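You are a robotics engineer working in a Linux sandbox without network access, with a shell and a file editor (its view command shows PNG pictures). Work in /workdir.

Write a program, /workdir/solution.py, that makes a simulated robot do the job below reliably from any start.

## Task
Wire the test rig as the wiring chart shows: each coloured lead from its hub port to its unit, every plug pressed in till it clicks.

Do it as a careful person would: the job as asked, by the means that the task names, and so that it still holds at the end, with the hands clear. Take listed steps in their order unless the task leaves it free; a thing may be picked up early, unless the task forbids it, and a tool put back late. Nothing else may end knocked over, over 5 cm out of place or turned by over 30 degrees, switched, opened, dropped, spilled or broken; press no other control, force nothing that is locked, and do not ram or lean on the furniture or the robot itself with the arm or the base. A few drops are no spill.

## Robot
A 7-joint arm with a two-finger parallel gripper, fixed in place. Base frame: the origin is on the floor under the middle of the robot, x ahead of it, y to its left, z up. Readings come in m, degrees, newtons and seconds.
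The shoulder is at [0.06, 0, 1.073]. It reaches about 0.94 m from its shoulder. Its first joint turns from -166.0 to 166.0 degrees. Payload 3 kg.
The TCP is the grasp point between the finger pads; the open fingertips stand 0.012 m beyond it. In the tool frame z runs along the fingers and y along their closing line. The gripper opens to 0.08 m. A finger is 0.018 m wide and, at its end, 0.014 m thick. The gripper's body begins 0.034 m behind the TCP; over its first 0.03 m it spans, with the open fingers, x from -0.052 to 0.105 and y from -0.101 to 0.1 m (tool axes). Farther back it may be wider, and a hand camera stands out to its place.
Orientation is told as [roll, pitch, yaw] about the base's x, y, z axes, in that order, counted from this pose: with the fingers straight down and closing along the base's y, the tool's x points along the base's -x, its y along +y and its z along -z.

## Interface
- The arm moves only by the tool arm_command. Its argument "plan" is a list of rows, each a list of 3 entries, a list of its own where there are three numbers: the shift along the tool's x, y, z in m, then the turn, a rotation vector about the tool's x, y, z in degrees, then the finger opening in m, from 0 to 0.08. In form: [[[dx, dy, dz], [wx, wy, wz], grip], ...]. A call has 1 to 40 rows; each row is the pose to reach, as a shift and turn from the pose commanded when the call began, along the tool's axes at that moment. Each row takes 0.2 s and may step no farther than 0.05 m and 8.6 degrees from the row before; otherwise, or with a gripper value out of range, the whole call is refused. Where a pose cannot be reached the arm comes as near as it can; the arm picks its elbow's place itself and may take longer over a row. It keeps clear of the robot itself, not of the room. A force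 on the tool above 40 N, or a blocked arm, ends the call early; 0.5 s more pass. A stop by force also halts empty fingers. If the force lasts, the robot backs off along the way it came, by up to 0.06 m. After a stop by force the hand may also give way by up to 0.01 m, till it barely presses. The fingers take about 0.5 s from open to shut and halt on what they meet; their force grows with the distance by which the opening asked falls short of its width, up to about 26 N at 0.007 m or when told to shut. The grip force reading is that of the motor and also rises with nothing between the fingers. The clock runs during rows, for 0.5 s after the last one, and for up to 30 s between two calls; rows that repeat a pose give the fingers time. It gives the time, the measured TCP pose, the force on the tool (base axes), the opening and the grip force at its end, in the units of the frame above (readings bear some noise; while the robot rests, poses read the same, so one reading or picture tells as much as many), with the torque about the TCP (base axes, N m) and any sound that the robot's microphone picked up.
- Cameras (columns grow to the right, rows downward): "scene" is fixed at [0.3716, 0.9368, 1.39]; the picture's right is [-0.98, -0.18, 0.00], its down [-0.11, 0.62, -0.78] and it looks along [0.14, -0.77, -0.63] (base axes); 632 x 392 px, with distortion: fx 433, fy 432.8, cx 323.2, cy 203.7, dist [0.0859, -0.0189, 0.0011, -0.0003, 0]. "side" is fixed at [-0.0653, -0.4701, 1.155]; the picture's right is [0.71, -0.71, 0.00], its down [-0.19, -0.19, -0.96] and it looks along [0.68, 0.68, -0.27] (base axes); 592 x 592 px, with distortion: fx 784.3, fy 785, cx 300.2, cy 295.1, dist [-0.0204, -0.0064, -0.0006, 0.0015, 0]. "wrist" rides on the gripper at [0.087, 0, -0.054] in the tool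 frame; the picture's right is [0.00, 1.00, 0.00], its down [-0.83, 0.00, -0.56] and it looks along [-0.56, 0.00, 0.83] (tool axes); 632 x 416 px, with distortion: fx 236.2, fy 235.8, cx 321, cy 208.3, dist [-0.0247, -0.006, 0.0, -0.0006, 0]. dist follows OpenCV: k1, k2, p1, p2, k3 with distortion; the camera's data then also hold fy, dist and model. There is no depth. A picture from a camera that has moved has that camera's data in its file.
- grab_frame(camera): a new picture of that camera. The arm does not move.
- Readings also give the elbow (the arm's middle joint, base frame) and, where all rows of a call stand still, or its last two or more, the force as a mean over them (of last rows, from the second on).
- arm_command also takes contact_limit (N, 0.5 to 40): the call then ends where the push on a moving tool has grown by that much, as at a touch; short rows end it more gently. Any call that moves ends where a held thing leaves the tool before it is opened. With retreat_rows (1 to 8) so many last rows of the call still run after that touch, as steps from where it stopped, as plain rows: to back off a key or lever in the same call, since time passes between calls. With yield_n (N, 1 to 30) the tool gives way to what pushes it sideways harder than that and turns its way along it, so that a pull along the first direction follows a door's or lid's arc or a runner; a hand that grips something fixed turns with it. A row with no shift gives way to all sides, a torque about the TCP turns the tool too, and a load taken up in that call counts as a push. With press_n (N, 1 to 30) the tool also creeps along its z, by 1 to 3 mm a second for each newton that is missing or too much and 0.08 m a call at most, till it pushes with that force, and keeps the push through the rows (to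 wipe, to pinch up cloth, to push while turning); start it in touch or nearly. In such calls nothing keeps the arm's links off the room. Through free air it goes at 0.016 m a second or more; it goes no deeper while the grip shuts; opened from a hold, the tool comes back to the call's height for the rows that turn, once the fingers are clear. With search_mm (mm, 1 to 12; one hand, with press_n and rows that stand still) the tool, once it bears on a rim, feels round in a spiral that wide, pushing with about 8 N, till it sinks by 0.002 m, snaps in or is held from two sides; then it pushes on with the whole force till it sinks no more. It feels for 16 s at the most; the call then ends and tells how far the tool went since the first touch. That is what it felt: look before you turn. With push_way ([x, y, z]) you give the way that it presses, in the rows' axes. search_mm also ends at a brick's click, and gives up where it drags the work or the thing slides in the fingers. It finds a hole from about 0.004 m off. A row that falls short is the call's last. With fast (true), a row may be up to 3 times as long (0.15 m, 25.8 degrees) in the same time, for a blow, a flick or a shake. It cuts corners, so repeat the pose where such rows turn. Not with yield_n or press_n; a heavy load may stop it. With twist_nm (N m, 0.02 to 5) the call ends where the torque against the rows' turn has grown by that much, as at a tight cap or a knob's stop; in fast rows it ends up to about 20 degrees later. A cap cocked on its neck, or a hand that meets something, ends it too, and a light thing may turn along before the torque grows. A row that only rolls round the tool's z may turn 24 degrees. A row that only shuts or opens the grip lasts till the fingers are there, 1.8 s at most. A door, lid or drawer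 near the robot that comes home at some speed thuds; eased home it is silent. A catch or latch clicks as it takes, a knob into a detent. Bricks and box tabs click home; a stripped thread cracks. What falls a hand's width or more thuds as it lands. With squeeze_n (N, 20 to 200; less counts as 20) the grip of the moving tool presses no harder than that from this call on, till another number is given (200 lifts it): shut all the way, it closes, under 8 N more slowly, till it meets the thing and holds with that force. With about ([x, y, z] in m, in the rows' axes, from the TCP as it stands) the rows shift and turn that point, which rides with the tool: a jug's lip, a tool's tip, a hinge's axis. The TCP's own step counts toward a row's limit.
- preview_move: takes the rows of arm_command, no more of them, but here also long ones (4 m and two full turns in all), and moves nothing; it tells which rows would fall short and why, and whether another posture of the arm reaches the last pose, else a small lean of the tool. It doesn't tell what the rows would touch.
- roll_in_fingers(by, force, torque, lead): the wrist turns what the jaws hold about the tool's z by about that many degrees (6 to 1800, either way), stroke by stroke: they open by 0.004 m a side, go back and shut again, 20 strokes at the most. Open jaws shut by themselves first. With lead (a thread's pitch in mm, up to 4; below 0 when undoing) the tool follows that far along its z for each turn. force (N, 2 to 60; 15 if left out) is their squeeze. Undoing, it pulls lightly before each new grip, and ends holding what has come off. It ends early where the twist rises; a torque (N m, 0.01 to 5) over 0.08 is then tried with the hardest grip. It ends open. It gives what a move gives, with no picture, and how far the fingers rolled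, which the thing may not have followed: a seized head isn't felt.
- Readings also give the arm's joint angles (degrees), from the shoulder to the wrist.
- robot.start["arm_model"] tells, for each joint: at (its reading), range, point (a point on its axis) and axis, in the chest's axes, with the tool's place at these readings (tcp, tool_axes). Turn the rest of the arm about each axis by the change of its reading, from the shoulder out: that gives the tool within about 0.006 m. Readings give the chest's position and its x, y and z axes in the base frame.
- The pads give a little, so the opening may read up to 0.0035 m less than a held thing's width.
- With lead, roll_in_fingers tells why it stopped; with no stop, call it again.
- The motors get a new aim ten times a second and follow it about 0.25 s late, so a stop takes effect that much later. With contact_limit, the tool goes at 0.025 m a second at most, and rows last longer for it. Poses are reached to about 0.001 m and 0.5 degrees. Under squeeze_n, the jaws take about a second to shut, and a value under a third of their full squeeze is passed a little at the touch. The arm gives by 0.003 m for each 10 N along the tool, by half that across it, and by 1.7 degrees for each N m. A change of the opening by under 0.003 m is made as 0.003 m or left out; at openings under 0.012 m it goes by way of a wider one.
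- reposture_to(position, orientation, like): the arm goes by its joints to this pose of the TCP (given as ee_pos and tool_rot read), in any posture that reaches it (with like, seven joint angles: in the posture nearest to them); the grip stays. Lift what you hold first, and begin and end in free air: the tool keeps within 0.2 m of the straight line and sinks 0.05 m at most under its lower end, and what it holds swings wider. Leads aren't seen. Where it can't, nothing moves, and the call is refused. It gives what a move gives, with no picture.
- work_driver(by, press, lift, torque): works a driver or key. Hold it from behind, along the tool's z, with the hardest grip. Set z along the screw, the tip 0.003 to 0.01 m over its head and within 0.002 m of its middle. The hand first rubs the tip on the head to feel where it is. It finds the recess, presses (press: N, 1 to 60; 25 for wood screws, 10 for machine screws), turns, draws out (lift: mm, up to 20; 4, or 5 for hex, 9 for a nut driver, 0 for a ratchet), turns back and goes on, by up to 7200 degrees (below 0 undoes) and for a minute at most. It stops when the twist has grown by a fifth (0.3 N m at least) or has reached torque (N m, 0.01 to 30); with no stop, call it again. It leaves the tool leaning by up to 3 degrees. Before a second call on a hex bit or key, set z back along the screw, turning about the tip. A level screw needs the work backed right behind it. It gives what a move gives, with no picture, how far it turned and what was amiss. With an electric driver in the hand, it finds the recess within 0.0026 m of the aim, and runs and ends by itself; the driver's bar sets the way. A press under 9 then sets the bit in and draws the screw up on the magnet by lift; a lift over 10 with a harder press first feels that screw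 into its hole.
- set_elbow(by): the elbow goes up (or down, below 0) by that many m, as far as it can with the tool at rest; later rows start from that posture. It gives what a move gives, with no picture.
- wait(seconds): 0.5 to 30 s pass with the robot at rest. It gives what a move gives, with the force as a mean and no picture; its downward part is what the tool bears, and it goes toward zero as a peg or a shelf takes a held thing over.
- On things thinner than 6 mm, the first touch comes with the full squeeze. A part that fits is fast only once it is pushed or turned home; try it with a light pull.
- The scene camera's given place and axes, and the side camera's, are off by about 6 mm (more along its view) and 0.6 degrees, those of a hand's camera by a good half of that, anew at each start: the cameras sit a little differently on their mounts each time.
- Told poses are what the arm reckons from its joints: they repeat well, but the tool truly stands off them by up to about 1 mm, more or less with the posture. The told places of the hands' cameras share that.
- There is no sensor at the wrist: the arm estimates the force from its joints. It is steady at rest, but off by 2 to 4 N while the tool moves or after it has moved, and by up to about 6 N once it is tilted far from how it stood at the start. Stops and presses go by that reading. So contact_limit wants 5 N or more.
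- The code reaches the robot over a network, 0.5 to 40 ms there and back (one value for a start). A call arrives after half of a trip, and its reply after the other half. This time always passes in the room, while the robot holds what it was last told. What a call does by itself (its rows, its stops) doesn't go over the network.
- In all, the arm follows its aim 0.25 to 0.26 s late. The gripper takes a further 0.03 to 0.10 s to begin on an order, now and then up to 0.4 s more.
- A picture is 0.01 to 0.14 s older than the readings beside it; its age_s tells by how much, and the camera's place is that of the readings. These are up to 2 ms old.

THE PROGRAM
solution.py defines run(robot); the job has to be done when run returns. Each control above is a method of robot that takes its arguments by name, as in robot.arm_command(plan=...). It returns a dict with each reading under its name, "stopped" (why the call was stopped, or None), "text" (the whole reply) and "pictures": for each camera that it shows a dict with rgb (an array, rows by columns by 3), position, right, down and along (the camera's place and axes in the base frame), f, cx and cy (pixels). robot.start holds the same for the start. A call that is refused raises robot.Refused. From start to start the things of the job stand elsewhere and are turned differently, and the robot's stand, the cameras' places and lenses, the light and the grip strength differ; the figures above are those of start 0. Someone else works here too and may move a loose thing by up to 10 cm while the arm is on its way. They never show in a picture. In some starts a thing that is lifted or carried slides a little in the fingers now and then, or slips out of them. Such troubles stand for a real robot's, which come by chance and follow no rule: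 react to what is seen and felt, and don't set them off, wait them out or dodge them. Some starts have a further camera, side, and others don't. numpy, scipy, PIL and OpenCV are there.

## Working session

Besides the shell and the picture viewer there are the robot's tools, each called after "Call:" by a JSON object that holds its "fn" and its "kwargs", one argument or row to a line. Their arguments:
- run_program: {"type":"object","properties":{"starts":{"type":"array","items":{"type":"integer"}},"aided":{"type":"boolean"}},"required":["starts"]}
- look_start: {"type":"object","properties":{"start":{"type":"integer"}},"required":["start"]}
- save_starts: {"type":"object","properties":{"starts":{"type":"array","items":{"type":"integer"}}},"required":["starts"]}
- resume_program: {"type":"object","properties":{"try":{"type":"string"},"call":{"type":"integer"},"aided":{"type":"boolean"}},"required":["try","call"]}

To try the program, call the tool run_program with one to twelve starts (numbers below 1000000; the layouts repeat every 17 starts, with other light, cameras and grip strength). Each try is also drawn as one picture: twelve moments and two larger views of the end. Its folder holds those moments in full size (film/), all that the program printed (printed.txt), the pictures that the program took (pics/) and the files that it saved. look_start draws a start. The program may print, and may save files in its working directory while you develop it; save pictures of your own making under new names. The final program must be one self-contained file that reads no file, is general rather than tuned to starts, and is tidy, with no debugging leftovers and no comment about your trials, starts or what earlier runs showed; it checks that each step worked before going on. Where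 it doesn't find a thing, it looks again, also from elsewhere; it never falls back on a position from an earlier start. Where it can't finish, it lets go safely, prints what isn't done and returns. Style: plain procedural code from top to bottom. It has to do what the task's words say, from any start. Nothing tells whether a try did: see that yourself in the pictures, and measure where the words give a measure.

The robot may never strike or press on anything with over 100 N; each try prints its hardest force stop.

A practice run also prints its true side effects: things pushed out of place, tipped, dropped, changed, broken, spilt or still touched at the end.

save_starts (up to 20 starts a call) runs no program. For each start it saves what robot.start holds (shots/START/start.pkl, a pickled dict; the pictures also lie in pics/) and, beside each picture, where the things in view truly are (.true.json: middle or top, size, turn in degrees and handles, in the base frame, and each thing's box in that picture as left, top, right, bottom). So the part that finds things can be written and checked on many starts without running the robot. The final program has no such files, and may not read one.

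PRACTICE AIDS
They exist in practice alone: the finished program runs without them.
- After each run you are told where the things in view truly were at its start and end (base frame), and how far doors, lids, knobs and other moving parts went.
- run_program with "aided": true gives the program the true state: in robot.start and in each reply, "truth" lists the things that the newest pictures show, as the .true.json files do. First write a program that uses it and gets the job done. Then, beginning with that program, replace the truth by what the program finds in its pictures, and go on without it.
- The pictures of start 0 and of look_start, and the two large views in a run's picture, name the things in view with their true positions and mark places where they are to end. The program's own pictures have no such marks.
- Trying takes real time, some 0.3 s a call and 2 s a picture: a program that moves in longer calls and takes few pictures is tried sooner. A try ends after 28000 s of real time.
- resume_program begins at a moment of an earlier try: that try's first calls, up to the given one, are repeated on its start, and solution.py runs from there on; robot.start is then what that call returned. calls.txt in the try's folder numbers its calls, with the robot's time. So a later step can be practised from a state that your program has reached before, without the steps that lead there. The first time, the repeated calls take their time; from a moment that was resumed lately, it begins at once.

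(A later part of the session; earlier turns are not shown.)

```bash
cd /workdir && cat src/70_insert.py
```

```text
# ---------------------------------------------------------------- plugging in

def held_tip(held):
    return held["pivot"] + about_y(held["angle"])[:, 2] * held["length"]


def upright_at(job, held, point, swing=0.0):
    """The tool pose that holds the plug upright with its tip at a point of the rig."""
    axes = tool_axes(job["rig"][3] + swing, held["angle"])
    return from_rig(job["rig"], point) - axes @ held_tip(held), axes


def over_rig(job, x, y, z, lean):
    return from_rig(job["rig"], [x, y, z]), tool_axes(job["rig"][3], lean)


def hop(job, place, axes):
    """Carries the plug across the rig: low along a column, higher for a turn, and over the cables to a far column."""
    across = abs((place - job["aim"][0]) @ about_z(job["rig"][3])[:, 1])
    height = 0.17 if across > 0.065 else 0.075 if job["aim"][1][:, 1] @ axes[:, 1] < 0.94 else 0.046
    return move_through(job, route(job, place, axes, job["rig"][2] + height), speed=0.07)


def free_column(job, socket):
    """The place along the hub, nearest to a socket, where no plug stands."""
    return COLUMNS[min(set(range(5)) - job["seated"], key=lambda port: abs(COLUMNS[port] - SOCKETS[socket, 1]))]


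def bring_lead(job, column, landing, **caution):
    """Lifts a whole lead clear, and lays its free end down before the hub on the way to the rig."""
    place, axes = job["aim"]
    high = within_reach(np.r_[place[:2], job["rig"][2] + 0.41] - 0.04 * axes[:, 2] * [1, 1, 0], axes)
    return (move_through(job, [(place + 0.03 * UP, axes), high], speed=0.12, **caution)
            and move_through(job, route(job, *over_rig(job, -0.22, landing, 0.4, 15), 0))
            and move_through(job, [over_rig(job, -0.225, landing, 0.215, 15), over_rig(job, -0.15, (landing + column) / 2, 0.15, 12),
                                   over_rig(job, -0.08, column, 0.14, 5)], speed=0.11))


def bring_end(job, column):
    """Raises the free end of a lead before the hub, and takes it along to a column."""
    x, y, z = to_rig(job["rig"], job["aim"][0])
    height = 0.06 if x < HUB_FRONT - 0.02 else 0.09
    return move_through(job, [(from_rig(job["rig"], [x, y, max(z + 0.02, height - 0.03)]), None),
                              over_rig(job, -0.14, (y + column) / 2, height, 10), over_rig(job, -0.115, column, 0.08, 10)], speed=0.08)


def move_in_light_grip(job, place, axes):
    """Moves with the grip so light that the plug can turn between the pads, then grips hard. Tells whether it was light."""
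    hard = job["reading"]["grasp_force"]
    set_grip(job, job["reading"]["gripper_width"] - 0.0007)
    light = move(job, place, axes, speed=0.013, spin=8) and 0.03 * hard < job["reading"]["grasp_force"] < 0.4 * hard
    set_grip(job, 0)
    return light


def tip_on_edge(job, held, column):
    """Turns a plug that lies across the fingers nose down, by lowering its tail on the hub's front edge in a light grip."""
    def beside_edge(z):
        place, axes = over_rig(job, HUB_FRONT - 0.0125, column, z, 0)
        return place - axes @ held["pivot"], axes

    move_through(job, [beside_edge(0.05), beside_edge(0.012)], speed=0.08)
    done = move_in_light_grip(job, *beside_edge(-0.015))
    TP(job, held['colour'], 'tipped')
    held["angle"] = 48.0
    return move(job, *beside_edge(0.08), speed=0.08) and done


def square_up(job, held, column, lean):
    """Draws the nose against the back of the hub in a light grip, till the plug is upright with its tip at a known place."""
    nose = PLUGS[held["colour"]]["nose"]
    face, overlap = HUB_BACK + nose[1 - held["side"]] / 2, max(0.006, 0.6 * nose[2])
    askew = np.radians(max(held["angle"] - FULL_LEAN, 0))
    behind, deep = face + 0.013 + held["length"] * np.sin(askew), -0.009 - held["length"] * (1 - np.cos(askew))
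    held["angle"] = lean
    for _ in range(3):
        before = job["rig"]
        if not (holding(job, held["colour"]) and hop(job, *upright_at(job, dict(held, angle=FULL_LEAN), [behind, column, 0.02]))):
            break
        settle(job)
        track_rig(job, look(job))
        if np.linalg.norm(job["rig"][:2] - before[:2]) > 0.005:
            break
        TP(job, held['colour'], 'carried')
        move(job, *upright_at(job, dict(held, angle=FULL_LEAN), [behind, column, deep]), speed=0.03)
        light = move_in_light_grip(job, *upright_at(job, held, [face, column, -overlap]))
        TP(job, held['colour'], 'wiped')
        move_through(job, [upright_at(job, held, [face + 0.002, column, z]) for z in (0.001 - overlap, 0.012)], speed=0.03)
        if light and job["followed"] and grip_side(job, held["colour"], 0.0007) == held["side"]:
            settle(job)
            return True
    return False


def lean_on(job, place, axes, lead):
    """Aims the tool that far below where it is, over a place. The arm is a spring: about 2 N for each mm that it lags."""
    send(job, [(np.r_[place[:2], job["pose"][0][2] - lead], axes)] * 2)
    DBG('lean', lead, 'depth', 1000 * (place[2] - job['pose'][0][2]), np.round(np.array(job['reading']['contact_force']) @ about_z(job['rig'][3]), 1), np.round(np.array(job['reading']['wrist_torque']) @ about_z(job['rig'][3]), 2), job['sounds'])
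    return place[2] - job["pose"][0][2]


def touch(job, place, axes):
    """Lowers the tip at a pose until it meets something, and lifts it a little. Gives how far under that pose it got."""
    hop(job, place + 0.001 * UP, axes)
    depth = place[2] - job["pose"][0][2]
    for _ in range(5):
        if not job["followed"]:
            return np.inf
        before, depth = depth, lean_on(job, place, axes, 0.003)
        if depth - before < 0.0009 or depth > 0.006:
            break
    DBG('felt', 1000 * depth)
    move(job, place + (HOVER - depth) * UP, axes, speed=0.04)
    return depth


def feel_length(job, held, socket, swing):
    """Touches the flat beside a socket. Gives by how much the plug sticks out less than was thought.

    At a unit the plug's own cable trails under it, so an early touch there is tried again on the other side.
    """
    at_unit, at_hub = job["wiring"][held["colour"]]
    away = 0.011 * np.sign(SOCKETS[at_unit, 1] - SOCKETS[at_hub, 1])
    for beside in ([-0.013, away, 0], [-0.013, -away, 0]) if socket == at_unit else ([-0.015, 0, 0],):
        short = touch(job, *upright_at(job, held, SOCKETS[socket] + beside, swing))
        if short > -0.0018:
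            break
    return short


def force_on_tool(job):
    return np.array(job["reading"].get("mean force", job["reading"]["contact_force"]))


def rock(job, held, degrees):
    """Rocks the plug to and fro about its nose under the present push, which frees it where it binds."""
    place, axes = job["aim"]
    nose = place + axes @ held_tip(held) + 0.003 * UP
    turns = [turn(axes[:, 1] * np.radians(degrees * share)) for share in (0.7, 1, 1, 0, -0.7, -1, -1, 0, 0)]
    send(job, [(nose + tilt @ (place - nose), tilt @ axes) for tilt in turns])
    TP(job, held['colour'], 'rocked')


def press_home(job, held, place, axes, rest):
    """Presses an entered plug down, giving way sideways, until it clicks. Where it binds, it is pressed harder and rocked."""
    lead = 0.008
    for stroke in range(10):
        force, height = force_on_tool(job) - rest, job["pose"][0][2]
        if "snap" in job["sounds"] or force[2] > 30 or lead > 0.0165 or not job["followed"]:
            break
        place = place + np.clip(0.00012 * force, -0.0005, 0.0005) * [1, 1, 0]
        lean_on(job, place, axes, lead)
        if stroke > 1 and job["followed"] and "snap" not in job["sounds"]:
            rock(job, held, min(1 + stroke, 7))
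        lead += 0.0012 * (height - job["pose"][0][2] < 0.0015)
    lean_on(job, place, axes, 0)
    return "snap" in job["sounds"]


def draw_out(job, held, pull):
    """Raises the plug from a socket with no more than that pull, rocking it where it binds. Tells whether it came free."""
    start, rest = job["aim"][0], force_on_tool(job)
    for _ in range(4):
        if move(job, start + 0.025 * UP, speed=0.015, contact_limit=pull) and rest[2] - force_on_tool(job)[2] < 8:
            return True
        move(job, start, speed=0.015)
        rock(job, held, 6)
    return False


def push_in(job, held, socket, swing):
    """Feels for the socket round its expected place, and presses the plug home. Tells whether it clicked."""
    job["sounds"].discard("snap")
    for dx, dy in ((0, 0), (0, 1), (0, -1), (-1, 0), (1, 0), (-1, 1), (-1, -1), (1, 1), (1, -1)):
        place, axes = upright_at(job, held, SOCKETS[socket] + 0.0016 * np.array([dx, dy, 0]), swing)
        send(job, [(place + HOVER * UP, axes)] * 2)
        if not (job["followed"] and holding(job, held["colour"])):
            break
        rest = force_on_tool(job)
        if any(lean_on(job, place, axes, lead) > 0.0024 for lead in (HOVER + 0.003, 0.005, 0.006)):
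            DBG('ENTERED', dx, dy)
            return press_home(job, held, place, axes, rest)
        TP(job, held['colour'], 'missed')
        send(job, [(place + HOVER * UP, axes)])
    return False


def choose_stance(job, held, socket):
    """The turn about the plug and the lean with which the hand has room at a socket, or None."""
    swings = (0, 70, -45, 90, 30, -25) if PLUGS[held["colour"]]["round"] else (0,) if held["side"] else (90, -90)
    seat = SOCKETS[socket] - UP * (PLUGS[held["colour"]]["nose"][2] - 0.004)
    for lean in (FULL_LEAN, 20, 12, 5):
        for swing in swings:
            place, axes = upright_at(job, dict(held, angle=lean), seat, swing)
            if room_for(job, place[None], axes[None], 0.025) is not None:
                return swing, lean
    return None


def insert(job, held, socket):
    """From over the hub: sets the held plug upright and presses it into its socket. Tells whether it clicked."""
    column = free_column(job, socket)
    held["side"] = grip_side(job, held["colour"])
    if held["side"] is None or not track_rig(job, look(job)):
        return False
    stance = choose_stance(job, held, socket)
    DBG('stance', *(stance or (None, None)))
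    if stance is None or held["angle"] > WIPE_RANGE and not tip_on_edge(job, held, column):
        return False
    for slack in (0.002, 0.004):
        if not square_up(job, held, column, stance[1]):
            break
        short = feel_length(job, held, socket, stance[0])
        if abs(short) > 0.0058:
            break
        held["length"] -= short
        if abs(short) < slack:
            if push_in(job, held, socket, stance[0]):
                TP(job, held['colour'], 'pressed')
                return True
            if not draw_out(job, held, 9):
                let_go(job)
    hop(job, *over_rig(job, -0.1, column, 0.1, 10))
    track_rig(job, look(job))
    return False


def put_down(job, colour, y):
    """Lays whatever part of a lead the fingers hold on the bench before the hub, and lets go. Tells whether they held any."""
    pinched = job["grip"] == 0 and job["reading"]["gripper_width"] > 0.0015
    if pinched:
        move_through(job, route(job, *over_rig(job, -0.15, y, 0.02, 0), job["rig"][2] + 0.07), speed=0.08)
        move(job, *over_rig(job, -0.15, y, BENCH_Z + 0.025, 0), contact_limit=6)
        job["left_at"][colour] = y
    let_go(job)
    return pinched


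def drag_clear(job, colour, plug, y):
    """Pinches an awkward plug or its cable, from the sides or else from its ends, and lays it clear. Tells whether it did."""
    heading, nose = job["rig"][3], plug["axes"][:, 2]
    tools = [tool_axes(heading + swing, lean) for swing in range(-90, 91, 15) for lean in (0, 15, -15, 30)]
    for opening, askew, shifts in ((0.03, 0.55, (0, 0.008, -0.008, -0.02, -0.03)), (0.07, 1, (0, -0.008))):
        options = [(abs(tool[:, 1] @ nose) + 40 * abs(along) + 80 * rise + 4 * tool[2, 2], plug["place"] + along * nose + rise * UP, tool)
                   for tool in tools if abs(tool[:, 1] @ nose) <= askew for along in shifts for rise in (-0.002, 0.003, 0.007, 0.01)]
        _, places, axes = map(np.array, zip(*sorted(options, key=lambda option: option[0])))
        free = room_for(job, places, axes, opening)
        DBG('! drag', opening, free)
        if free is not None and travel(job, places[free] + 0.05 * UP, axes[free], opening):
            if not move(job, places[free], speed=0.02, contact_limit=7):
                move(job, job["pose"][0] + 0.002 * UP)
            set_grip(job, 0)
            return put_down(job, colour, y)
    return False
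```

```bash
cd /workdir && cat src/90_run.py; cat dev/head.py
```

```text
# ---------------------------------------------------------------- the job

def lead_order(wiring):
    """An order that keeps the hub port before each unit empty till that unit is plugged, at least for the flat plugs."""
    left, order = list(wiring), []
    while left:
        order.append(min(left, key=lambda colour: sum(2 - PLUGS[other]["round"] for other in left
                                                      if other != colour and wiring[other][0] == 5 + wiring[colour][1])))
        left.remove(order[-1])
    return order


def seat_doubts(job):
    """For each plug that has clicked: by how much its place looks more like the bare socket than like the plug."""
    pictures = [view(job, from_rig(job["rig"], [0, side, 0]), job["rig"][3], 0, 0.22, 0.13) for side in (0.07, -0.07)]
    raise_elbow(job)
    track_rig(job, pictures[1])
    details = [plan_view(picture, job["rig"])[0] for picture in pictures]
    doubts = {}
    for colour, sockets in job["wiring"].items():
        for socket in job["seated"].intersection(sockets):
            seat = from_rig(job["rig"], SOCKETS[socket] + UP * HALF_BODY)
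            plug = fit_plug(pictures, colour, seat, tool_axes(job["rig"][3]), np.diag([0.001, 0.001, 0.001, 0.04, 0.04, 0]))[2]
            bare = [cv2.matchTemplate(detail[plan_window(centre, half + 0.002)], patch, cv2.TM_CCOEFF_NORMED).max()
                    for centre, half, patch in job["marks"] if (centre == SOCKETS[socket]).all() for detail in details]
            doubts[colour, socket] = max(bare, default=0.5) - plug.max()
            DBG('seat', colour, socket, plug, np.array(bare))
    DBG('! doubts', {k[1]: round(float(v), 2) for k, v in doubts.items() if v > -0.1})
    return doubts


def grip_seated(job, colour, socket):
    """Grips the plug that should stand in a socket. Gives how it sits in the hand, or None."""
    nose = PLUGS[colour]["nose"][2]
    held = dict(colour=colour, side=1, pivot=PAD_MIDDLE, length=HALF_BODY + 0.006 + nose)
    stance = choose_stance(dict(job, seated=job["seated"] - {socket}), held, socket)
    DBG('! grip_seated', socket, stance)
    if stance is None:
        return None
    held["angle"] = stance[1]
    place, axes = upright_at(job, held, SOCKETS[socket] - UP * (nose - 0.001), stance[0])
    if travel(job, place - 0.03 * axes[:, 2] + 0.006 * UP, axes, PLUGS[colour]["size"][1] + 0.013):
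        move(job, place, axes, speed=0.02, contact_limit=8)
        if np.linalg.norm(job["pose"][0] - place) < 0.004:
            set_grip(job, 0)
            TP(job, colour, 'picked')
            if holding(job, colour):
                return held
    let_go(job)
    return None


def check_seats(job):
    """Looks at the plugs that have clicked, feels for the doubtful ones and presses them again. Strikes off those that are gone."""
    doubts = seat_doubts(job)
    unexplained = "pop" in job["sounds"]
    job["sounds"].clear()
    for rank, (colour, socket) in enumerate(sorted(doubts, key=doubts.get, reverse=True)):
        if doubts[colour, socket] > 0.3 or unexplained and rank < 3:
            if grip_seated(job, colour, socket):
                for lead in (0.006, 0.009, 0.009, 0):
                    lean_on(job, *job["aim"], lead)
                let_go(job)
            else:
                job["seated"].remove(socket)
            unexplained = unexplained and socket in job["seated"] and "snap" not in job["sounds"]


def choose_loose_plug(job, colour):
    """The loose plug that is best to grip: away from the tray's rim, and not where the fingers have failed."""
    inward = np.mean(job["taken_from"] or [SHOULDER], 0)

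    def cost(plug):
        failures = sum(np.linalg.norm(plug["place"] - place) < 0.015 for place in job["failed_at"])
        return (plug["grasp"][0] if plug["grasp"] else 20) + 50 * np.linalg.norm(plug["place"] - inward) + 2 * failures

    return min(find_loose_plugs(job, colour), key=cost, default=None)


def take_loose_plug(job, colour, y):
    """Finds and grips a loose plug; one that lies badly is first dragged to y before the hub. Gives how it is held, or None."""
    unseen = failures = 0
    for _ in range(6):
        plug = choose_loose_plug(job, colour)
        unseen += plug is None
        if unseen == 2:
            break
        if plug is None:
            continue
        held = pick(job, colour, plug) if plug["grasp"] and failures < 3 else None
        if held:
            job["taken_from"] += [] if colour in job["left_at"] else [plug["place"]]
            return held
        job["failed_at"].append(plug["place"])
        failures += 1 if plug["grasp"] else 2
        if failures > 3 and drag_clear(job, colour, plug, y):
            failures = 0
    return None


def unplug(job, colour, socket):
    """Draws a plug out of its socket. Gives how it is held, or None."""
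    held = grip_seated(job, colour, socket)
    if held and not draw_out(job, held, 15):
        let_go(job)
        return None
    if held:
        job["seated"].remove(socket)
        job["sounds"].discard("pop")
        move_through(job, [(job["aim"][0] + 0.03 * UP, None), (job["aim"][0] + 0.08 * UP, tool_axes(job["rig"][3]))], contact_limit=8)
        raise_elbow(job)
    return held


def wire(job, colour):
    """Plugs a lead into its unit and then into the hub.

    If a loose end can't be had, the other is drawn out to begin anew. The hand has no room at a unit with a plug that it
    holds by the narrow side, so such a plug goes into its hub port first and is drawn out again by the wide side.
    """
    at_unit, at_hub = job["wiring"][colour]
    landing = SOCKETS[at_unit, 1] + 0.04 * np.sign(SOCKETS[at_hub, 1] - SOCKETS[at_unit, 1])
    for attempt in range(8):
        if "pop" in job["sounds"]:
            check_seats(job)
        home = [socket for socket in (at_unit, at_hub) if socket in job["seated"]]
        if len(home) == 2:
            return
        DBG('=====', f'{colour}{at_hub if home else at_unit}_{int(job["reading"]["time_s"])}')
        near_unit = SOCKETS[at_unit, 1] * 0.7 + 0.04 * (-1) ** attempt
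        held = None if home == [at_hub] else take_loose_plug(job, colour, near_unit)
        if held is None and home:
            held = unplug(job, colour, home[0])
        if held is None:
            return
        if at_unit in job["seated"]:
            brought = bring_end(job, free_column(job, at_hub))
            socket, spare_place = at_hub, near_unit
        else:
            caution = dict(contact_limit=8) if colour in job["left_at"] and job["seated"] else {}
            job["left_at"][colour] = landing
            brought = bring_lead(job, free_column(job, at_unit), landing, **caution)
            socket, spare_place = at_hub if grip_side(job, colour) == 0 else at_unit, landing - np.copysign(0.16, landing)
        if brought and insert(job, held, socket):
            job["seated"].add(socket)
            let_go(job)
        else:
            put_down(job, colour, spare_place)


def run(robot):
    job = dict(robot=robot, grip=0.08, sounds=set(), mount=np.zeros(6), rig=np.array([0, 0, USUAL_BENCH - BENCH_Z, 0]),
               seated=set(), taken_from=[], failed_at=[], left_at={})
    note_reading(job, robot.start)
    if not (find_rig(job) and find_chart(job)):
        print("Nothing is wired: the rig or its chart was not found.")
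        return
    DBG(job['wiring'], job['rig'], job['chart'])
    for _ in range(3):
        if len(job["seated"]) < len(SOCKETS) or "pop" in job["sounds"]:
            for colour in lead_order(job["wiring"]):
                wire(job, colour)
            check_seats(job)
    travel(job, *within_reach(*over_rig(job, -0.16, 0, 0.3, 0)), 0.08)
    for colour, sockets in job["wiring"].items():
        if not job["seated"].issuperset(sockets):
            print(f"The {colour} lead is not wired.")
    KEEP(job, look(job))
import pickle as _pk, time as _time, sys as _sys
import numpy as _np
_np.set_printoptions(precision=4, suppress=True, linewidth=200)
_log=open('log.txt','w'); _N=[0]; _T0=_time.time()
def DBG(*a):
    print(*[round(float(x),4) if isinstance(x,(float,_np.floating)) else x for x in a],file=_log,flush=True)
def KEEP(job,picture):
    _N[0]+=1
    who=_sys._getframe(2).f_code.co_name
    name=f'k{_N[0]:03d}_{who}'
    DBG('   pic',name,'real',int(_time.time()-_T0))
    _pk.dump(dict(pic=picture,truth=job['reading'].get('truth'),job={k:v for k,v in job.items() if k not in ('robot','reading')}),open(name+'.pkl','wb'))
def TP(job,c,tag=''):
    T=[t for t in job['reading'].get('truth') or [] if t['name']==c+' plug']
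    if T:
        p,A=job['pose']; t=min(T,key=lambda t:_np.linalg.norm(t['centre']-p))
        DBG('   true',tag,c,'rig',to_rig(job['rig'],t['centre']),'tool',(t['centre']-p)@A,'yaw',round(t['yaw']-job['rig'][3]),'tilt',t['tilt'])
def VS(job,col,p,A,grasp):
    T=[t for t in job['reading'].get('truth') or [] if t['name']==col+' plug']
    c=p+A[:,2]*(PLUGS[col]['nose'][2]-RELIEF)/2
    out=['plug',col,to_rig(job['rig'],p),_np.round(A[:,2]@about_z(job['rig'][3]),2),'roll',round(A[2,1],2),'cost',grasp and round(grasp[0],1)]
    if T:
        t=min(T,key=lambda t:_np.linalg.norm(t['centre']-c))
        out+=['err',_np.round((c-t['centre'])*1000,1),round(_np.degrees(_np.arccos(abs(A[2,2])))-t['tilt']),round((_np.degrees(_np.arctan2(A[1,1],A[0,1]))-t['yaw']+90)%180-90)]
    DBG(*out)
def SCENE(job):
    for cam in ('scene','side'):
        if cam in job['robot'].start['pictures']:
            pic=job['robot'].grab_frame(camera=cam)['pictures'][cam]
            u,v=project(pic,from_rig(job['rig'],[-0.05,0,0.05])); h=int(0.22*pic['f']/_np.linalg.norm(pic['position']-job['rig'][:3]))
            M=_np.array([[1,0,h-u],[0,1,h-v]])*200/h
            cv2.imwrite(f"s{int(job['reading']['time_s']):04d}_{cam}.jpg",cv2.warpAffine(pic['rgb'][:,:,::-1],M,(400,400),flags=cv2.INTER_CUBIC))
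```

```bash
cd /workdir && cat src/30_rig.py src/40_plugs.py src/50_chart.py
```

```text
# ---------------------------------------------------------------- finding the rig

def rig_guesses(picture, top, middle=(0.5, 0.0), span=0.9, step=0.005):
    """Likely rig poses, best first: a dark bar and a row of grey blocks with a strip of wood between."""
    ticks = np.arange(-span, span, step)
    frame = np.array([middle[0], middle[1], top, 0.0])
    colours = log_colours(picture)
    warm = colours[..., 0] - colours[..., 2]
    warm = np.minimum(warm, 3 * (colours[..., 0] - colours[..., 1]))
    warm = np.clip(warm - np.percentile(warm, 20), 0.0, 0.6)
    on_top = project(picture, level_grid(frame, ticks, ticks))
    seen = sample(np.ones_like(warm), on_top) > 0.99
    in_reach = np.linalg.norm((level_grid(frame, ticks, ticks) - SHOULDER)[..., :2], axis=-1) < 0.95
    layers = [sample(warm, project(picture, level_grid(frame, ticks, ticks, BOARD_Z))), sample(warm, on_top),
              sample(colours.mean(2), on_top)]
    layers = [np.where(seen, layer, np.median(layer[seen]) if seen.any() else 0).astype(np.float32) for layer in layers]
    half = int(0.2 / step)
    around = level_grid(np.zeros(4), *[np.arange(-half, half + 1) * step] * 2)

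    def mean_over(layer, region):
        return cv2.filter2D(layer, -1, (region / region.sum()).astype(np.float32), borderType=cv2.BORDER_REPLICATE)

    found = []
    for heading in range(-96, 97, 6):
        x, y, _ = np.moveaxis(around @ about_z(heading), -1, 0)
        wide = np.abs(y) < HUB_END
        hub = wide & (x > HUB_FRONT + 0.014) & (x < HUB_BACK)
        strip = wide & (x > HUB_BACK + 0.005) & (x < UNIT_FRONT - 0.005)
        blocks = wide & (x > UNIT_FRONT) & (x < UNIT_BACK)
        beside = (np.abs(np.abs(y) - 0.155) < 0.015) & (x > HUB_FRONT) & (x < UNIT_FRONT)
        before = wide & (np.abs(x + 0.15) < 0.015)
        wood = mean_over(layers[0], strip)
        cues = [wood - mean_over(layers[0], beside), wood - mean_over(layers[1], hub),
                wood - mean_over(layers[1], blocks),
                mean_over(layers[2], beside | before | blocks | strip) - mean_over(layers[2], hub)]
        score = np.prod(np.maximum(cues, 0), 0) * seen * in_reach
        i, j = np.unravel_index(score.argmax(), score.shape)
        found.append((score[i, j] ** 0.25, np.array([middle[0] + ticks[i], middle[1] + ticks[j], top, heading])))
    guesses = []
    for score, rig in sorted(found, key=lambda item: -item[0]):
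        if score > 0.1 and all(np.linalg.norm(rig[:2] - other[:2]) > 0.04 or abs(rig[3] - other[3]) > 20 for other in guesses):
            guesses.append(rig)
    return guesses[:3]


PLAN_STEP = 0.0005
PLAN_XS, PLAN_YS = np.arange(-0.135, 0.0751, PLAN_STEP), np.arange(-0.16, 0.1601, PLAN_STEP)


def plan_view(picture, rig):
    """The sockets' plane as seen from straight above: its fine detail, and where it is in view."""
    pixels = project(picture, level_grid(rig, PLAN_XS, PLAN_YS))
    grey = np.sqrt(picture["rgb"].astype(np.float32).mean(2) + 4)
    seen = sample(clear_of_hand(picture, 3), pixels) > 0.99
    flat = sample(grey, pixels, cv2.INTER_CUBIC) * seen
    smooth = cv2.GaussianBlur(flat, (0, 0), 6) / (cv2.GaussianBlur(seen.astype(np.float32), (0, 0), 6) + 1e-6)
    return cv2.GaussianBlur((flat - smooth) * seen, (0, 0), 1.0), seen


def plan_window(centre, half):
    i, j = int(round((centre[0] - PLAN_XS[0]) / PLAN_STEP)), int(round((centre[1] - PLAN_YS[0]) / PLAN_STEP))
    a, b = (int(round(size / PLAN_STEP)) for size in half)
    return slice(i - a, i + a + 1), slice(j - b, j + b + 1)


def roundness(detail):
    """How much each place is the middle of a small outline that looks the same when turned half round."""
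    gx, gy = cv2.Sobel(detail, -1, 0, 1)[::2, ::2], cv2.Sobel(detail, -1, 1, 0)[::2, ::2]
    size = np.hypot(gx, gy)
    gx, gy = (g / (size + 2 * np.median(size) + 1e-6) for g in (gx, gy))
    votes = np.zeros((2,) + gx.shape, np.float32)
    for a in range(0, 8):
        for b in range(-9, 10):
            if a > 0 or b > 0:
                for k, g in enumerate((gx, gy)):
                    votes[k] -= np.roll(g, (a, b), (0, 1)) * np.roll(g, (-a, -b), (0, 1))
    energy = [cv2.boxFilter(g * g, -1, (19, 15), normalize=False) / 2 + 1.5 for g in (gx, gy)]
    return np.minimum(votes[0] / energy[0], votes[1] / energy[1])


def socket_middles(picture, rig):
    """Rig-frame points where the sockets' middles appear, near where they are expected, and which were seen."""
    detail, seen = plan_view(picture, rig)
    points, good = SOCKETS.copy(), np.zeros(len(SOCKETS), bool)
    for k, socket in enumerate(SOCKETS):
        inner, outer = plan_window(socket, (0.009, 0.011)), plan_window(socket, (0.013, 0.015))
        peak, score = fine_peak(cv2.matchTemplate(detail[outer], detail[inner][::-1, ::-1].copy(), cv2.TM_CCOEFF_NORMED))
        points[k, :2] += (peak - 8) * PLAN_STEP / 2
        good[k] = score > 0.55 and seen[inner].all() and np.abs(peak - 8).max() < 7.5
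    return points, good


def fit_sockets(picture, rig):
    """Lays the pattern of ten sockets on a close picture. Gives the rig pose and the picture fitted to it, or None."""
    votes = cv2.GaussianBlur(cv2.dilate(roundness(plan_view(picture, rig)[0]), np.ones((3, 3))), (0, 0), 1)
    votes = np.pad(votes, 30)
    best = (-1.0, None)
    for scale in np.arange(0.92, 1.081, 0.01):
        for angle in np.arange(-8, 8.1, 0.5):
            spots = scale * SOCKETS @ about_z(angle).T
            index = np.round((spots[:, :2] - [PLAN_XS[0], PLAN_YS[0]]) / 0.001).astype(int) + 30
            total = sum(votes[i - 20:i + 21, j - 20:j + 21] for i, j in index)
            peak, score = fine_peak(total)
            if score > best[0]:
                best = (score, spots + np.r_[(peak - 20) * 0.001, 0])
    points, good = best[1], np.ones(len(SOCKETS), bool)
    fitted = dict(picture)
    for _ in range(3):
        pixels = project(fitted, from_rig(rig, points[good]))
        rig = least_squares(lambda r: (project(picture, from_rig(r, SOCKETS[good])) - pixels).ravel(), rig,
                            loss="soft_l1", x_scale=[1, 1, 1, 500]).x
        fit = least_squares(lambda m: np.r_[(project(picture, from_rig(rig, SOCKETS[good]), picture["mount"] + m) - pixels).ravel(),
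                                            10 * m], np.zeros(6), loss="soft_l1", f_scale=0.3)
        fitted["mount"] = picture["mount"] + fit.x
        points, good = socket_middles(fitted, rig)
        if good.sum() < 6:
            return None
    errors = np.linalg.norm(points - SOCKETS, axis=1)
    DBG('sockets', best[0], good.sum(), errors * 1000, rig)
    return (rig, fitted) if (good & (errors < 0.0006)).sum() >= 6 else None


def learn_marks(picture, rig):
    """Remembers how each socket and each half of its label look, to find the rig again by them."""
    detail, seen = plan_view(picture, rig)
    marks = []
    for socket in SOCKETS:
        for shift, half in (((0, 0), (0.009, 0.011)), ((-0.018, 0.01), (0.007, 0.011)), ((-0.018, -0.01), (0.007, 0.011))):
            centre = socket + np.r_[shift, 0]
            if seen[plan_window(centre, half)].all():
                marks.append((centre, np.array(half), detail[plan_window(centre, half)].copy()))
    return marks


def match_marks(picture, rig, marks, reach):
    """Rig-frame places of the marks that show near their expected places, and the pixels where they do."""
    detail, seen = plan_view(picture, rig)
    centres, spots = [], []
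    for centre, half, patch in marks:
        if seen[plan_window(centre, half)].mean() > 0.9:
            scores = cv2.matchTemplate(detail[plan_window(centre, half + reach)], patch, cv2.TM_CCOEFF_NORMED)
            peak, score = fine_peak(scores)
            if score > 0.62:
                centres.append(centre)
                spots.append(centre + np.r_[(peak - (len(scores) - 1) / 2) * PLAN_STEP, 0])
    if len(centres) < 4:
        return np.zeros((0, 3)), np.zeros((0, 2))
    centres, spots = np.array(centres), np.array(spots)
    agree = cv2.estimateAffinePartial2D(centres[:, :2] * 1000, spots[:, :2] * 1000, ransacReprojThreshold=1.5)[1].ravel() > 0
    return centres[agree], project(picture, from_rig(rig, spots[agree]))


def pad_edges(picture):
    """Pixels on the tips and on the backs of the two black finger pads, with the tool axis and the value that each marks."""
    place, axes = picture["tool"]
    grey = cv2.GaussianBlur(picture["rgb"].astype(np.float32).mean(2), (0, 0), 0.5)
    step = 0.0001
    ys, zs = np.arange(-0.01, 0.02, step), np.arange(-0.02, 0.028, step)
    y, z = np.meshgrid(ys, zs, indexing="ij")
    edges = []
    for side in (1, -1):
        grid = np.stack([np.full_like(y, PAD_FACE), side * (picture["opening"] / 2 + y), z], -1)
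        pixels = project(picture, grid @ axes.T + place)
        face = sample(grey, pixels, cv2.INTER_CUBIC)
        level = np.log(np.maximum(face, 0) + 10)
        tip_inside, back_inside = cv2.blur(level, (20, 60)), cv2.blur(level, (130, 20))
        rise_tip = np.roll(tip_inside, (45, -14), (0, 1)) - np.roll(tip_inside, (45, 14), (0, 1))
        rise_back = np.roll(back_inside, (-14, 85), (0, 1)) - np.roll(back_inside, (14, 85), (0, 1))
        corner = (np.minimum(rise_tip, rise_back) + 0.3 * (rise_tip + rise_back))[100:-25, 180:-25]
        i, j = np.array(np.unravel_index(corner.argmax(), corner.shape)) + [100, 180]
        if min(rise_tip[i, j], rise_back[i, j]) < 0.5:
            continue
        for axis, profile, line, value in (
                (2, face[i - 70:i - 20, j - 22:j + 23].mean(0), pixels[i - 45, j - 22:j + 23], PAD_TIP),
                (1, face[i - 18:i + 19, j - 140:j - 30].mean(1), pixels[i - 18:i + 19, j - 85],
                 side * (picture["opening"] / 2 + PAD_BACK))):
            dark = (profile[-5:].mean() - profile) / (profile[-5:].mean() - profile[:5].mean())
            at = np.clip((dark - 0.25) * 2, 0, 1).sum() - 0.5
            edges.append(([np.interp(at, np.arange(len(line)), line[:, k]) for k in (0, 1)], axis, value))
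    return edges


def pad_errors(picture, edges, mount):
    """How far, in the tool frame, the seen pad edges lie from where they are."""
    place, axes = picture["tool"]
    eye, ways = rays(dict(picture, mount=mount), [edge[0] for edge in edges])
    eye, ways = (eye - place) @ axes, ways @ axes
    points = eye + ways * ((PAD_FACE - eye[0]) / ways[:, :1])
    return np.array([point[axis] - value for point, (_, axis, value) in zip(points, edges)])


def calibrate(pictures, rig, marks, pad_weight=2000):
    """Solves for how the hand camera sits and where the rig is, from the rig's marks and the finger pads."""
    matches = [match_marks(picture, rig, marks, 0.014) for picture in pictures]
    pads = [pad_edges(picture) for picture in pictures]

    def errors(x):
        parts = [x[:3] / 0.003, x[3:6] / 0.007]
        for k, (picture, (centres, pixels), edges) in enumerate(zip(pictures, matches, pads)):
            play = x[10 + 6 * k:16 + 6 * k]
            parts += [(project(picture, from_rig(x[6:10], centres), x[:6] + play) - pixels).ravel() / 0.2,
                      play[:3] / 0.0004, play[3:] / 0.001]
            if edges:
                parts.append(pad_errors(picture, edges, x[:6]) * pad_weight)
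        return np.concatenate(parts)

    fit = least_squares(errors, np.r_[np.zeros(6), rig, np.zeros(6 * len(pictures))], loss="soft_l1", f_scale=2, x_scale="jac")
    DBG('calibrate', [len(m[0]) for m in matches], [len(p) for p in pads], fit.x[:10], 'rms', np.sqrt(np.mean(fit.fun ** 2)))
    return fit.x[:6], fit.x[6:10], [len(centres) for centres, _ in matches]


def measure_rig(job, guess):
    """Closes in on a guess, and measures both the rig and the hand camera's seat. Tells whether the rig was there."""
    overview = view(job, guess[:3], bearing(guess) - 20, -10, 0.38, 0.15)
    for rig in rig_guesses(overview, guess[2], guess[:2], 0.35)[:1]:
        middle = from_rig(rig, [-0.03, 0, 0])
        pictures = [view(job, middle, rig[3], -4, 0.18, 0.075)]
        fitted = fit_sockets(pictures[0], rig)
        if fitted:
            rig, marks = fitted[0], learn_marks(fitted[1], fitted[0])
            pictures += [view(job, middle, rig[3] + swing, -5, 0.2, 0.13) for swing in (65, -50)]
            mount, rig, counts = calibrate(pictures, rig, marks)
            if min(counts) >= 8:
                job.update(mount=mount, rig=rig, marks=marks)
                return True
    return False


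def find_rig(job):
    """Tries what the fixed cameras suggest, then looks over the bench with the hand camera."""
    top = job["rig"][2]
    for camera in ("scene", "side", "scene"):
        if camera in job["robot"].start["pictures"]:
            if any(measure_rig(job, guess) for guess in rig_guesses(look(job, camera), top)[:2]):
                return True
    return any(measure_rig(job, np.r_[about_z(way)[:2, 0] * 0.7, top, 0]) for way in (30, 0, 60, -30, -60))


def fit_marks(job, picture, rig, reach):
    """The rig pose near a given one that fits the marks in a picture, or None."""
    centres, pixels = match_marks(picture, rig, job["marks"], reach)
    if len(centres) < 5:
        return None

    def errors(x):
        return np.r_[(project(picture, from_rig(rig + np.insert(x, 2, 0), centres)) - pixels).ravel() / 0.3, x[2]]

    shift = least_squares(errors, np.zeros(3), loss="soft_l1", x_scale=[1, 1, 500]).x
    DBG('track', len(centres), shift * [1000, 1000, 1])
    return rig + np.insert(shift, 2, 0)


def track_rig(job, picture):
    """Finds the rig again in a picture, also if it has been moved. Tells whether it was seen."""
    rig = fit_marks(job, picture, job["rig"], 0.008)
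    if rig is None:
        DBG('track failed')
        for guess in rig_guesses(picture, job["rig"][2], job["rig"][:2], 0.3):
            rough = fit_marks(job, picture, guess, 0.018)
            rig = None if rough is None else fit_marks(job, picture, rough, 0.004)
            if rig is not None:
                break
    if rig is not None:
        job["rig"] = rig
    return rig is not None


# ---------------------------------------------------------------- finding plugs

def likeness(picture, colour):
    """An image in which a lead of that colour stands about 1 above its surroundings, and one of small gaps in it, as in print."""
    colours = log_colours(picture, 22)
    hue = np.float32(PLUGS[colour]["hue"])
    seen = colours[..., :2] - colours[..., 1:]
    if colour == "white":
        image = 1.5 * colours.mean(2) - np.minimum(2.5 * np.linalg.norm(seen - hue, axis=2), 1.2)
    else:
        image = np.clip((seen @ hue - np.abs(seen @ (hue[::-1] * np.float32([1, -1])))) / (hue @ hue), 0, 1)
    return image, cv2.morphologyEx(image, cv2.MORPH_BLACKHAT, np.ones((5, 5)))


def plug_guesses(picture, colour, height, step=0.0015):
    """Rough poses of plugs that lie near that height, best first: a short bar with a cable at one end only."""
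    eye = camera_pose(picture)[0]
    middle = on_level(picture, [[picture["cx"], picture["cy"] - 40]], height)[0]
    ticks = np.arange(-1.15, 1.15, step / (eye[2] - height)) * (eye[2] - height)
    points = level_grid(np.r_[middle, 0], ticks, ticks)
    pixels = project(picture, points)
    flat, mottle = (sample(image, pixels) for image in likeness(picture, colour))
    seen = cv2.erode(sample(clear_of_hand(picture, 3), pixels), np.ones((15, 15))) > 0.99
    around = level_grid(np.zeros(4), *[np.arange(-22, 23) * step] * 2)
    side = PLUGS[colour]["size"][1] / 2
    headings = np.arange(0, 360, 12)
    scores = []
    for heading in headings:
        u, v, _ = np.moveaxis(around @ about_z(heading), -1, 0)

        def mean_over(along, across, length, width, image=flat):
            region = np.clip((length - np.abs(u - along)) / step + 0.5, 0, 1) * np.clip((width - np.abs(v - across)) / step + 0.5, 0, 1)
            return cv2.filter2D(image, -1, (region / region.sum()).astype(np.float32))

        cable, front = mean_over(-0.023, 0, 0.007, 0.0015), mean_over(0.02, 0, 0.003, 0.007)
        cues = []
        for sign in (1, -1):
            body = mean_over(0, sign * side * 0.5, 0.009, 0.0018)
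            cues += [body - mean_over(0, sign * (side + 0.0055), 0.011, 0.002), body - front,
                     1.3 * (cable - mean_over(-0.023, sign * 0.007, 0.007, 0.002))]
        cues = np.tanh(1.5 * np.array(cues))
        scores.append(0.6 * cues.min(0) + 0.4 * cues.mean(0) - 3 * mean_over(0, 0, 0.009, 0.002, mottle))
    best = np.max(scores, 0) * seen
    peaks = np.argwhere((best == cv2.dilate(best, np.ones((15, 15)))) & (best > 0.25))
    peaks = sorted(map(tuple, peaks), key=lambda peak: -best[peak])[:8]
    return [(points[peak], headings[np.argmax([score[peak] for score in scores])], best[peak]) for peak in peaks]


def outline(colour, eyes):
    """Points on a plug's outline, their outward ways and their weights, as seen from eyes given in the plug's frame."""
    half = np.array(PLUGS[colour]["size"]) / 2
    bend = half[0] if PLUGS[colour]["round"] else 0.0012

    def rim(ways):
        return np.sign(ways) * np.r_[half - bend, 0] + bend * ways

    facing = unit(eyes * [1, 1, 0])[:, None]
    sideways = np.cross(UP, facing) * np.array([1, -1])[:, None]
    points = [rim(sideways) + UP * z for z in np.linspace(-0.0105, 0.0105, 6)]
    points += [sideways * radius + UP * z for z, radius in ((-0.0165, 0.0033), (-0.019, 0.003), (-0.022, 0.0026), (-0.026, 0.002))]
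    ways = [sideways] * len(points)
    weights = [1.0] * 2 * len(points)
    for end, shares in ((1, (-0.7, -0.45, -0.15, 0.15, 0.45, 0.7)), (-1, (-0.8, -0.7, 0.7, 0.8))):
        depth = facing * np.where(eyes[:, 2] * end > HALF_BODY, -1, 1)[:, None, None]
        start = rim(sideways[:, :1]) * np.array(shares)[:, None]
        if PLUGS[colour]["round"]:
            reach = bend * np.sqrt(1 - np.array(shares)[:, None] ** 2)
        else:
            reach = ((half - start[..., :2] * np.sign(depth[..., :2])) / (np.abs(depth[..., :2]) + 1e-6)).min(-1, keepdims=True)
        points.append(start + depth * reach + UP * end * HALF_BODY)
        ways.append(np.broadcast_to(UP * end, start.shape))
        weights += [1.0 if end > 0 else 0.5] * len(shares)
    return np.concatenate(points, 1), np.concatenate(ways, 1), np.array(weights) / np.sum(weights)


def outline_contrast(layer, colour, places, axes, margin):
    """For many poses at once: how well a picture shows the plug's colour just inside the outline and not just outside."""
    picture, image, mottle, clear = layer
    eye, lens = camera_pose(picture)
    points, ways, weights = outline(colour, np.einsum("ni,nij->nj", eye - places, axes))
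    to_camera = np.swapaxes(axes, 1, 2) @ lens
    inner, outer = (to_pixels(picture, ((points + sign * margin * ways) @ to_camera + ((places - eye) @ lens)[:, None]).astype(np.float32))
                    for sign in (-1, 1))
    within = np.concatenate([inner[:, 0:12:2] * share + inner[:, 1:12:2] * (1 - share) for share in (0.2, 0.5, 0.8)], 1)
    contrast = np.tanh(2 * (sample(image, inner) - sample(image, outer))) * sample(clear, inner) * sample(clear, outer)
    return contrast @ weights - 2 * (sample(mottle, within) * sample(clear, within)).mean(1)


def fit_plug(pictures, colour, place, axes, spread, rolls=()):
    """Fits a plug's outline to pictures by a narrowing random search. Gives its place, its axes and each picture's score.

    The rows of spread are the ways in which the pose is uncertain: a shift, then turns about the plug's own axes.
    """
    layers = [(picture, *likeness(picture, colour), clear_of_hand(picture, 2)) for picture in pictures]
    chance = np.random.default_rng(0)

    def poses(changes):
        tips, rolls = (Rotation.from_rotvec(changes[:, 3:] * part).as_matrix() for part in ([1, 1, 0], UP))
        return place + changes[:, :3], axes @ tips @ rolls

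    def narrow(changes, margins):
        for margin in margins:
            scores = sum(outline_contrast(layer, colour, *poses(changes), margin) for layer in layers)
            best = changes[np.argsort(-scores)[:30]]
            changes = np.r_[best[:10], best[chance.integers(15, size=300)]
                            + 0.16 * chance.normal(size=(300, 30)) @ (best - best.mean(0))]
        return scores.max(), changes

    finest = max(1.5 * np.linalg.norm(camera_pose(pictures[-1])[0] - place) / pictures[-1]["f"], 0.0007)
    changes = narrow(chance.normal(size=(2000, len(spread))) @ spread, np.linspace(0.003, 0.0018, 6))[1]
    wobble = chance.normal(size=changes.shape) * [0.0004, 0.0004, 0.0004, 0.03, 0.03, 0.25]
    starts = [changes + wobble + np.eye(6)[5] * np.radians(roll) for roll in rolls] or [changes]
    fits = [narrow(start, np.linspace(0.0015, finest, 7)) for start in starts]
    places, turned = poses(max(fits, key=lambda fit: fit[0])[1][:10].mean(0, keepdims=True))
    return places[0], turned[0], np.array([outline_contrast(layer, colour, places, turned, 1.2 * finest)[0] for layer in layers])


def outline_edges(picture, image, clear, colour, place, axes):
    """Outline points in the plug's frame, the pixels of the edges found near them, the ways across those and their weights."""
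    points, ways, weights = (part[0] if part.ndim > 1 else part for part in outline(colour, ((camera_pose(picture)[0] - place) @ axes)[None]))
    pixels = project(picture, points @ axes.T + place)
    across = unit(project(picture, (points + 0.001 * ways) @ axes.T + place) - pixels)
    steps = np.arange(-5, 5.1, 0.25)
    line = pixels[:, None] + across[:, None] * steps[:, None]
    rgb, like = sample(picture["rgb"].astype(np.float32), line), sample(image, line)
    drop = np.clip(like[:, :-12] - like[:, 12:], 0, 0.6) * sample(clear, line).min(1, keepdims=True)
    strength = (drop * np.linalg.norm(rgb[:, 4:-8] - rgb[:, 8:-4], axis=2)) ** 2 + 1e-9
    found = pixels + across * (strength @ steps[6:-6] / strength.sum(1))[:, None]
    return points, found, across, np.sqrt(weights / weights.max()) * drop.max(1) / 0.6


def sharpen(pictures, colour, place, axes, flat=False):
    """Refines a plug's pose till its outline lies on the edges in the pictures. A flat one may only turn about the vertical."""
    if flat:
        axes = about_z(np.degrees(np.arctan2(axes[1, 2], axes[0, 2]))) @ about_y(90)
    freedom = np.array([0.3, 0.002, 0.002]) if flat else 0.3
    layers = [(picture, likeness(picture, colour)[0], clear_of_hand(picture, 2)) for picture in pictures]
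    for _ in range(5):
        edges = [outline_edges(*layer, colour, place, axes) for layer in layers]

        def errors(x):
            turned = axes @ turn(x[3:6])
            return np.concatenate([x[:3] / 0.005, x[3:6] / freedom, x[6:] / 0.3] + [
                (((project(picture, points @ turned.T + place + x[:3]) - found) * across).sum(1) + x[6]) * weights / 0.4
                for picture, (points, found, across, weights) in zip(pictures, edges)])

        change = least_squares(errors, np.zeros(7), loss="soft_l1", x_scale="jac", max_nfev=8).x
        place, axes = place + change[:3], axes @ turn(change[3:6])
    return place, axes


def lying_plug(pictures, colour, guess):
    """Fits a plug to pictures, from a guess made in the first of them."""
    place, heading = guess[:2]
    sight = unit(place - camera_pose(pictures[0])[0])
    spread = np.r_[np.diag([0.002, 0.002, 0.002, 0.2, 0.4, 0]), [np.r_[sight * 0.014 / abs(sight[2]), 0, 0, 0]]]
    return fit_plug(pictures, colour, place, about_z(heading) @ about_y(110), spread,
                    [0] if PLUGS[colour]["round"] else [0, 45, 90, 135])


# ---------------------------------------------------------------- reading the chart

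def read_chart(picture, top, step=0.004):
    """Finds the chart's two rows of coloured pads. Gives its frame and each colour's (unit, hub) sockets, or None."""
    pads = []
    for colour in PLUGS:
        image = likeness(picture, colour)[0]
        blobs, ground = (cv2.morphologyEx(image, cv2.MORPH_OPEN, np.ones((size, size))) for size in (5, 17))
        pads.append(cv2.GaussianBlur(np.minimum((blobs - ground) * clear_of_hand(picture, 6), 0.7), (0, 0), 1.5))
    any_pad = np.max([pad * (0.3 if colour == "white" else 1) for colour, pad in zip(PLUGS, pads)], 0)
    eye, lens = camera_pose(picture)
    ahead = np.r_[eye[:2], top, np.degrees(np.arctan2(lens[1, 2], lens[0, 2]))]
    places = level_grid(ahead, np.arange(0.25, 0.85, step), np.arange(-0.45, 0.45, step))
    levels = {z: sample(any_pad, project(picture, places + UP * z)) for z in set(CHART_PADS[:, 2])}
    best = (-1.0, None)
    for swing in range(-60, 61, 2):
        shifts = np.round(CHART_PADS @ about_z(swing).T / step).astype(int)
        total = sum(np.roll(levels[pad[2]], -shift[:2], (0, 1)) for pad, shift in zip(CHART_PADS, shifts))
        if total.max() > best[0]:
            best = (total.max(), np.r_[places.reshape(-1, 3)[total.argmax()], ahead[3] + swing])
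    pixels = project(picture, from_rig(best[1], CHART_PADS)).reshape(2, 5, 2)
    shown = np.array([sample(cv2.dilate(pad, np.ones((3, 3))), pixels) for pad in pads])
    white = list(PLUGS).index("white")
    shown[white] = np.maximum(shown[white] - 2 * np.delete(shown, white, 0).max(0), 0)
    columns = shown.argmax(2)
    ranked = np.sort(shown, 2)
    DBG('chart', best, ranked[..., -1].min(), (ranked[..., -2] / (ranked[..., -1] + 1e-6)).max())
    if (ranked[..., -1] < 0.08 + 1.5 * ranked[..., -2]).any() or any(len(set(row)) < 5 for row in columns.T):
        return None
    return best[1], {colour: (5 + int(at_unit), int(at_hub)) for colour, (at_hub, at_unit) in zip(PLUGS, columns)}


def find_chart(job):
    """Looks about from over the rig until the chart is read."""
    for swing, back in ((-35, 0.15), (-45, 0.05), (-15, 0.1), (15, 0.15), (-70, 0.15), (50, 0.15)):
        rig = job["rig"]
        found = read_chart(view(job, rig[:3], bearing(rig) + swing, 28, 0.27, back), rig[2])
        if found:
            job["chart"], job["wiring"] = found
            return True
    return False
```

```bash
cd /workdir && ls; ls tries 2>/dev/null | tail -30; cat dev/odd.sh dev/lg.sh dev/ed.py dev/zs.py dev/depths.py dev/resume.sh; df -h /workdir | tail -1
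```

```text
dev
pics
runs
shots
solution.py
src
start0
v
# only the attempts that were not plain
python3 dev/sm.py $(cd runs; ls -d $1*) | sed -E 's/ !doubts \{\} end [0-9.]+//; s/!elbow //g' | grep -vE '^ *[0-9]+ [a-z0-9_]+ +(nograsp |TRK! )*look[0-9.]+ (NF@[0-9]+ )*r\S+ c\S+ (side. a[0-9]+ \|\S+ (w[0-7] )?f\S+ in\(\S+\) (R )?<snap[0-9]+>( R)?|sideNone a[0-9]+( NF@[0-9]+)?)$' | cut -c1-220
# usage: lg.sh run_start [from-pattern] : compact log
grep -v '^   pic' runs/$1/log.txt | sed -n "/${2:-=====}/,/${3:-ZZZZ}/p" | sed -E 's/np.float(32|64)//g; s/array//g; s/ +/ /g; s/\[ /[/g; s/([0-9]\.[0-9]{4})[0-9]+/\1/g' | cut -c1-210
def rep(f,a,b):
    p='/workdir/src/'+f; s=open(p).read()
    assert s.count(a)==1,(f,s.count(a),a[:60])
    open(p,'w').write(s.replace(a,b))
def setdef(f,name,new):
    import re
    p='/workdir/src/'+f; s=open(p).read()
    m=re.search(r'^def '+name+r'\(.*?(?=^\S|\Z)',s,re.S|re.M)
    m=re.search(r'^def '+name+r'\([^\n]*\n(?:(?:[ \t][^\n]*)?\n)*',s,re.M)
    assert m,name
    tail='\n\n' if m.end()<len(s) else ''
    open(p,'w').write(s[:m.start()]+(new.strip('\n')+'\n'+tail if new else '')+s[m.end():])
exec(open('/workdir/dev/env.py').read())
# heights of seated plugs at the end: deviation from the usual
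rows=[];names=[]
for r in sorted(sum([glob.glob(f'/workdir/runs/{a}*') for a in sys.argv[1:]],[])):
    fs=sorted(glob.glob(r+'/k*_run.pkl'))
    if not fs: continue
    d=load(fs[-1]); rig=d['job']['rig']; z=np.full(10,np.nan)
    for t in d['truth'] or []:
        if t['name'].endswith('plug'):
            p=to_rig(rig,t['centre']); z[np.linalg.norm(SOCKETS[:,:2]-p[:2],axis=1).argmin()]=t['centre'][2]*1000-800
    rows.append(z);names.append(os.path.basename(r))
rows=np.array(rows); med=np.nanmedian(rows,0); print('usual',med)
for n,z in zip(names,rows):
    if np.nanmax(np.abs(z-med))>0.8: print(n,np.round(z-med,1))
exec(open('/workdir/dev/env.py').read())
import re,collections
D=collections.defaultdict(list)
for r in sorted(sum([glob.glob(f'/workdir/runs/{a}*') for a in sys.argv[1:]],[])):
    top=load(sorted(glob.glob(r+'/k*.pkl'))[-1])['job']['rig'][2]
    for l in open(r+'/log.txt'):
        w=l.split()
        if w and w[0]=='lean': d=float(w[3])
        if w[:2]==['true','pressed']:
            z=float(re.search(r'rig \[([^\]]*)\]',l).group(1).split()[2])+top
            D[w[2],round(z*1000)].append(round(d-1000*PLUGS[w[2]]['nose'][2],1))
for k in sorted(D): print(k,len(D[k]),np.percentile(D[k],[0,10,50,90,100]))
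# usage: resume.sh run section "colours" : builds a solution that continues from that section's start; prints the call number
sh dev/build.sh
python3 - "$@" <<'P'
import sys,pickle,re
exec(open('/workdir/dev/env.py').read())
run_,sec,cols=sys.argv[1:4]
f=sections('/workdir/runs/'+run_)[sec][0]
t=0
for l in open(f'/workdir/runs/{run_}/log.txt'):
    if l.startswith('   . '): t=float(l.split()[1])
    if l.startswith('===== '+sec): break
print('call',[l.strip() for l in open(f'/workdir/runs/{run_}/calls.txt') if abs(float(l.split()[1])-t)<0.06][:1])
open('/workdir/solution.py','a').write(f'''
def find_rig(job):
    old=_pk.load(open("{f}","rb"))["job"]
    job.update({{k:v for k,v in old.items() if k not in ("aim","pose","followed","grip")}})
    return True
def find_chart(job): return True
def lead_order(w): return "{cols}".split()
''')
P
/dev/vda        252G  7.3G   74G   9% /
```

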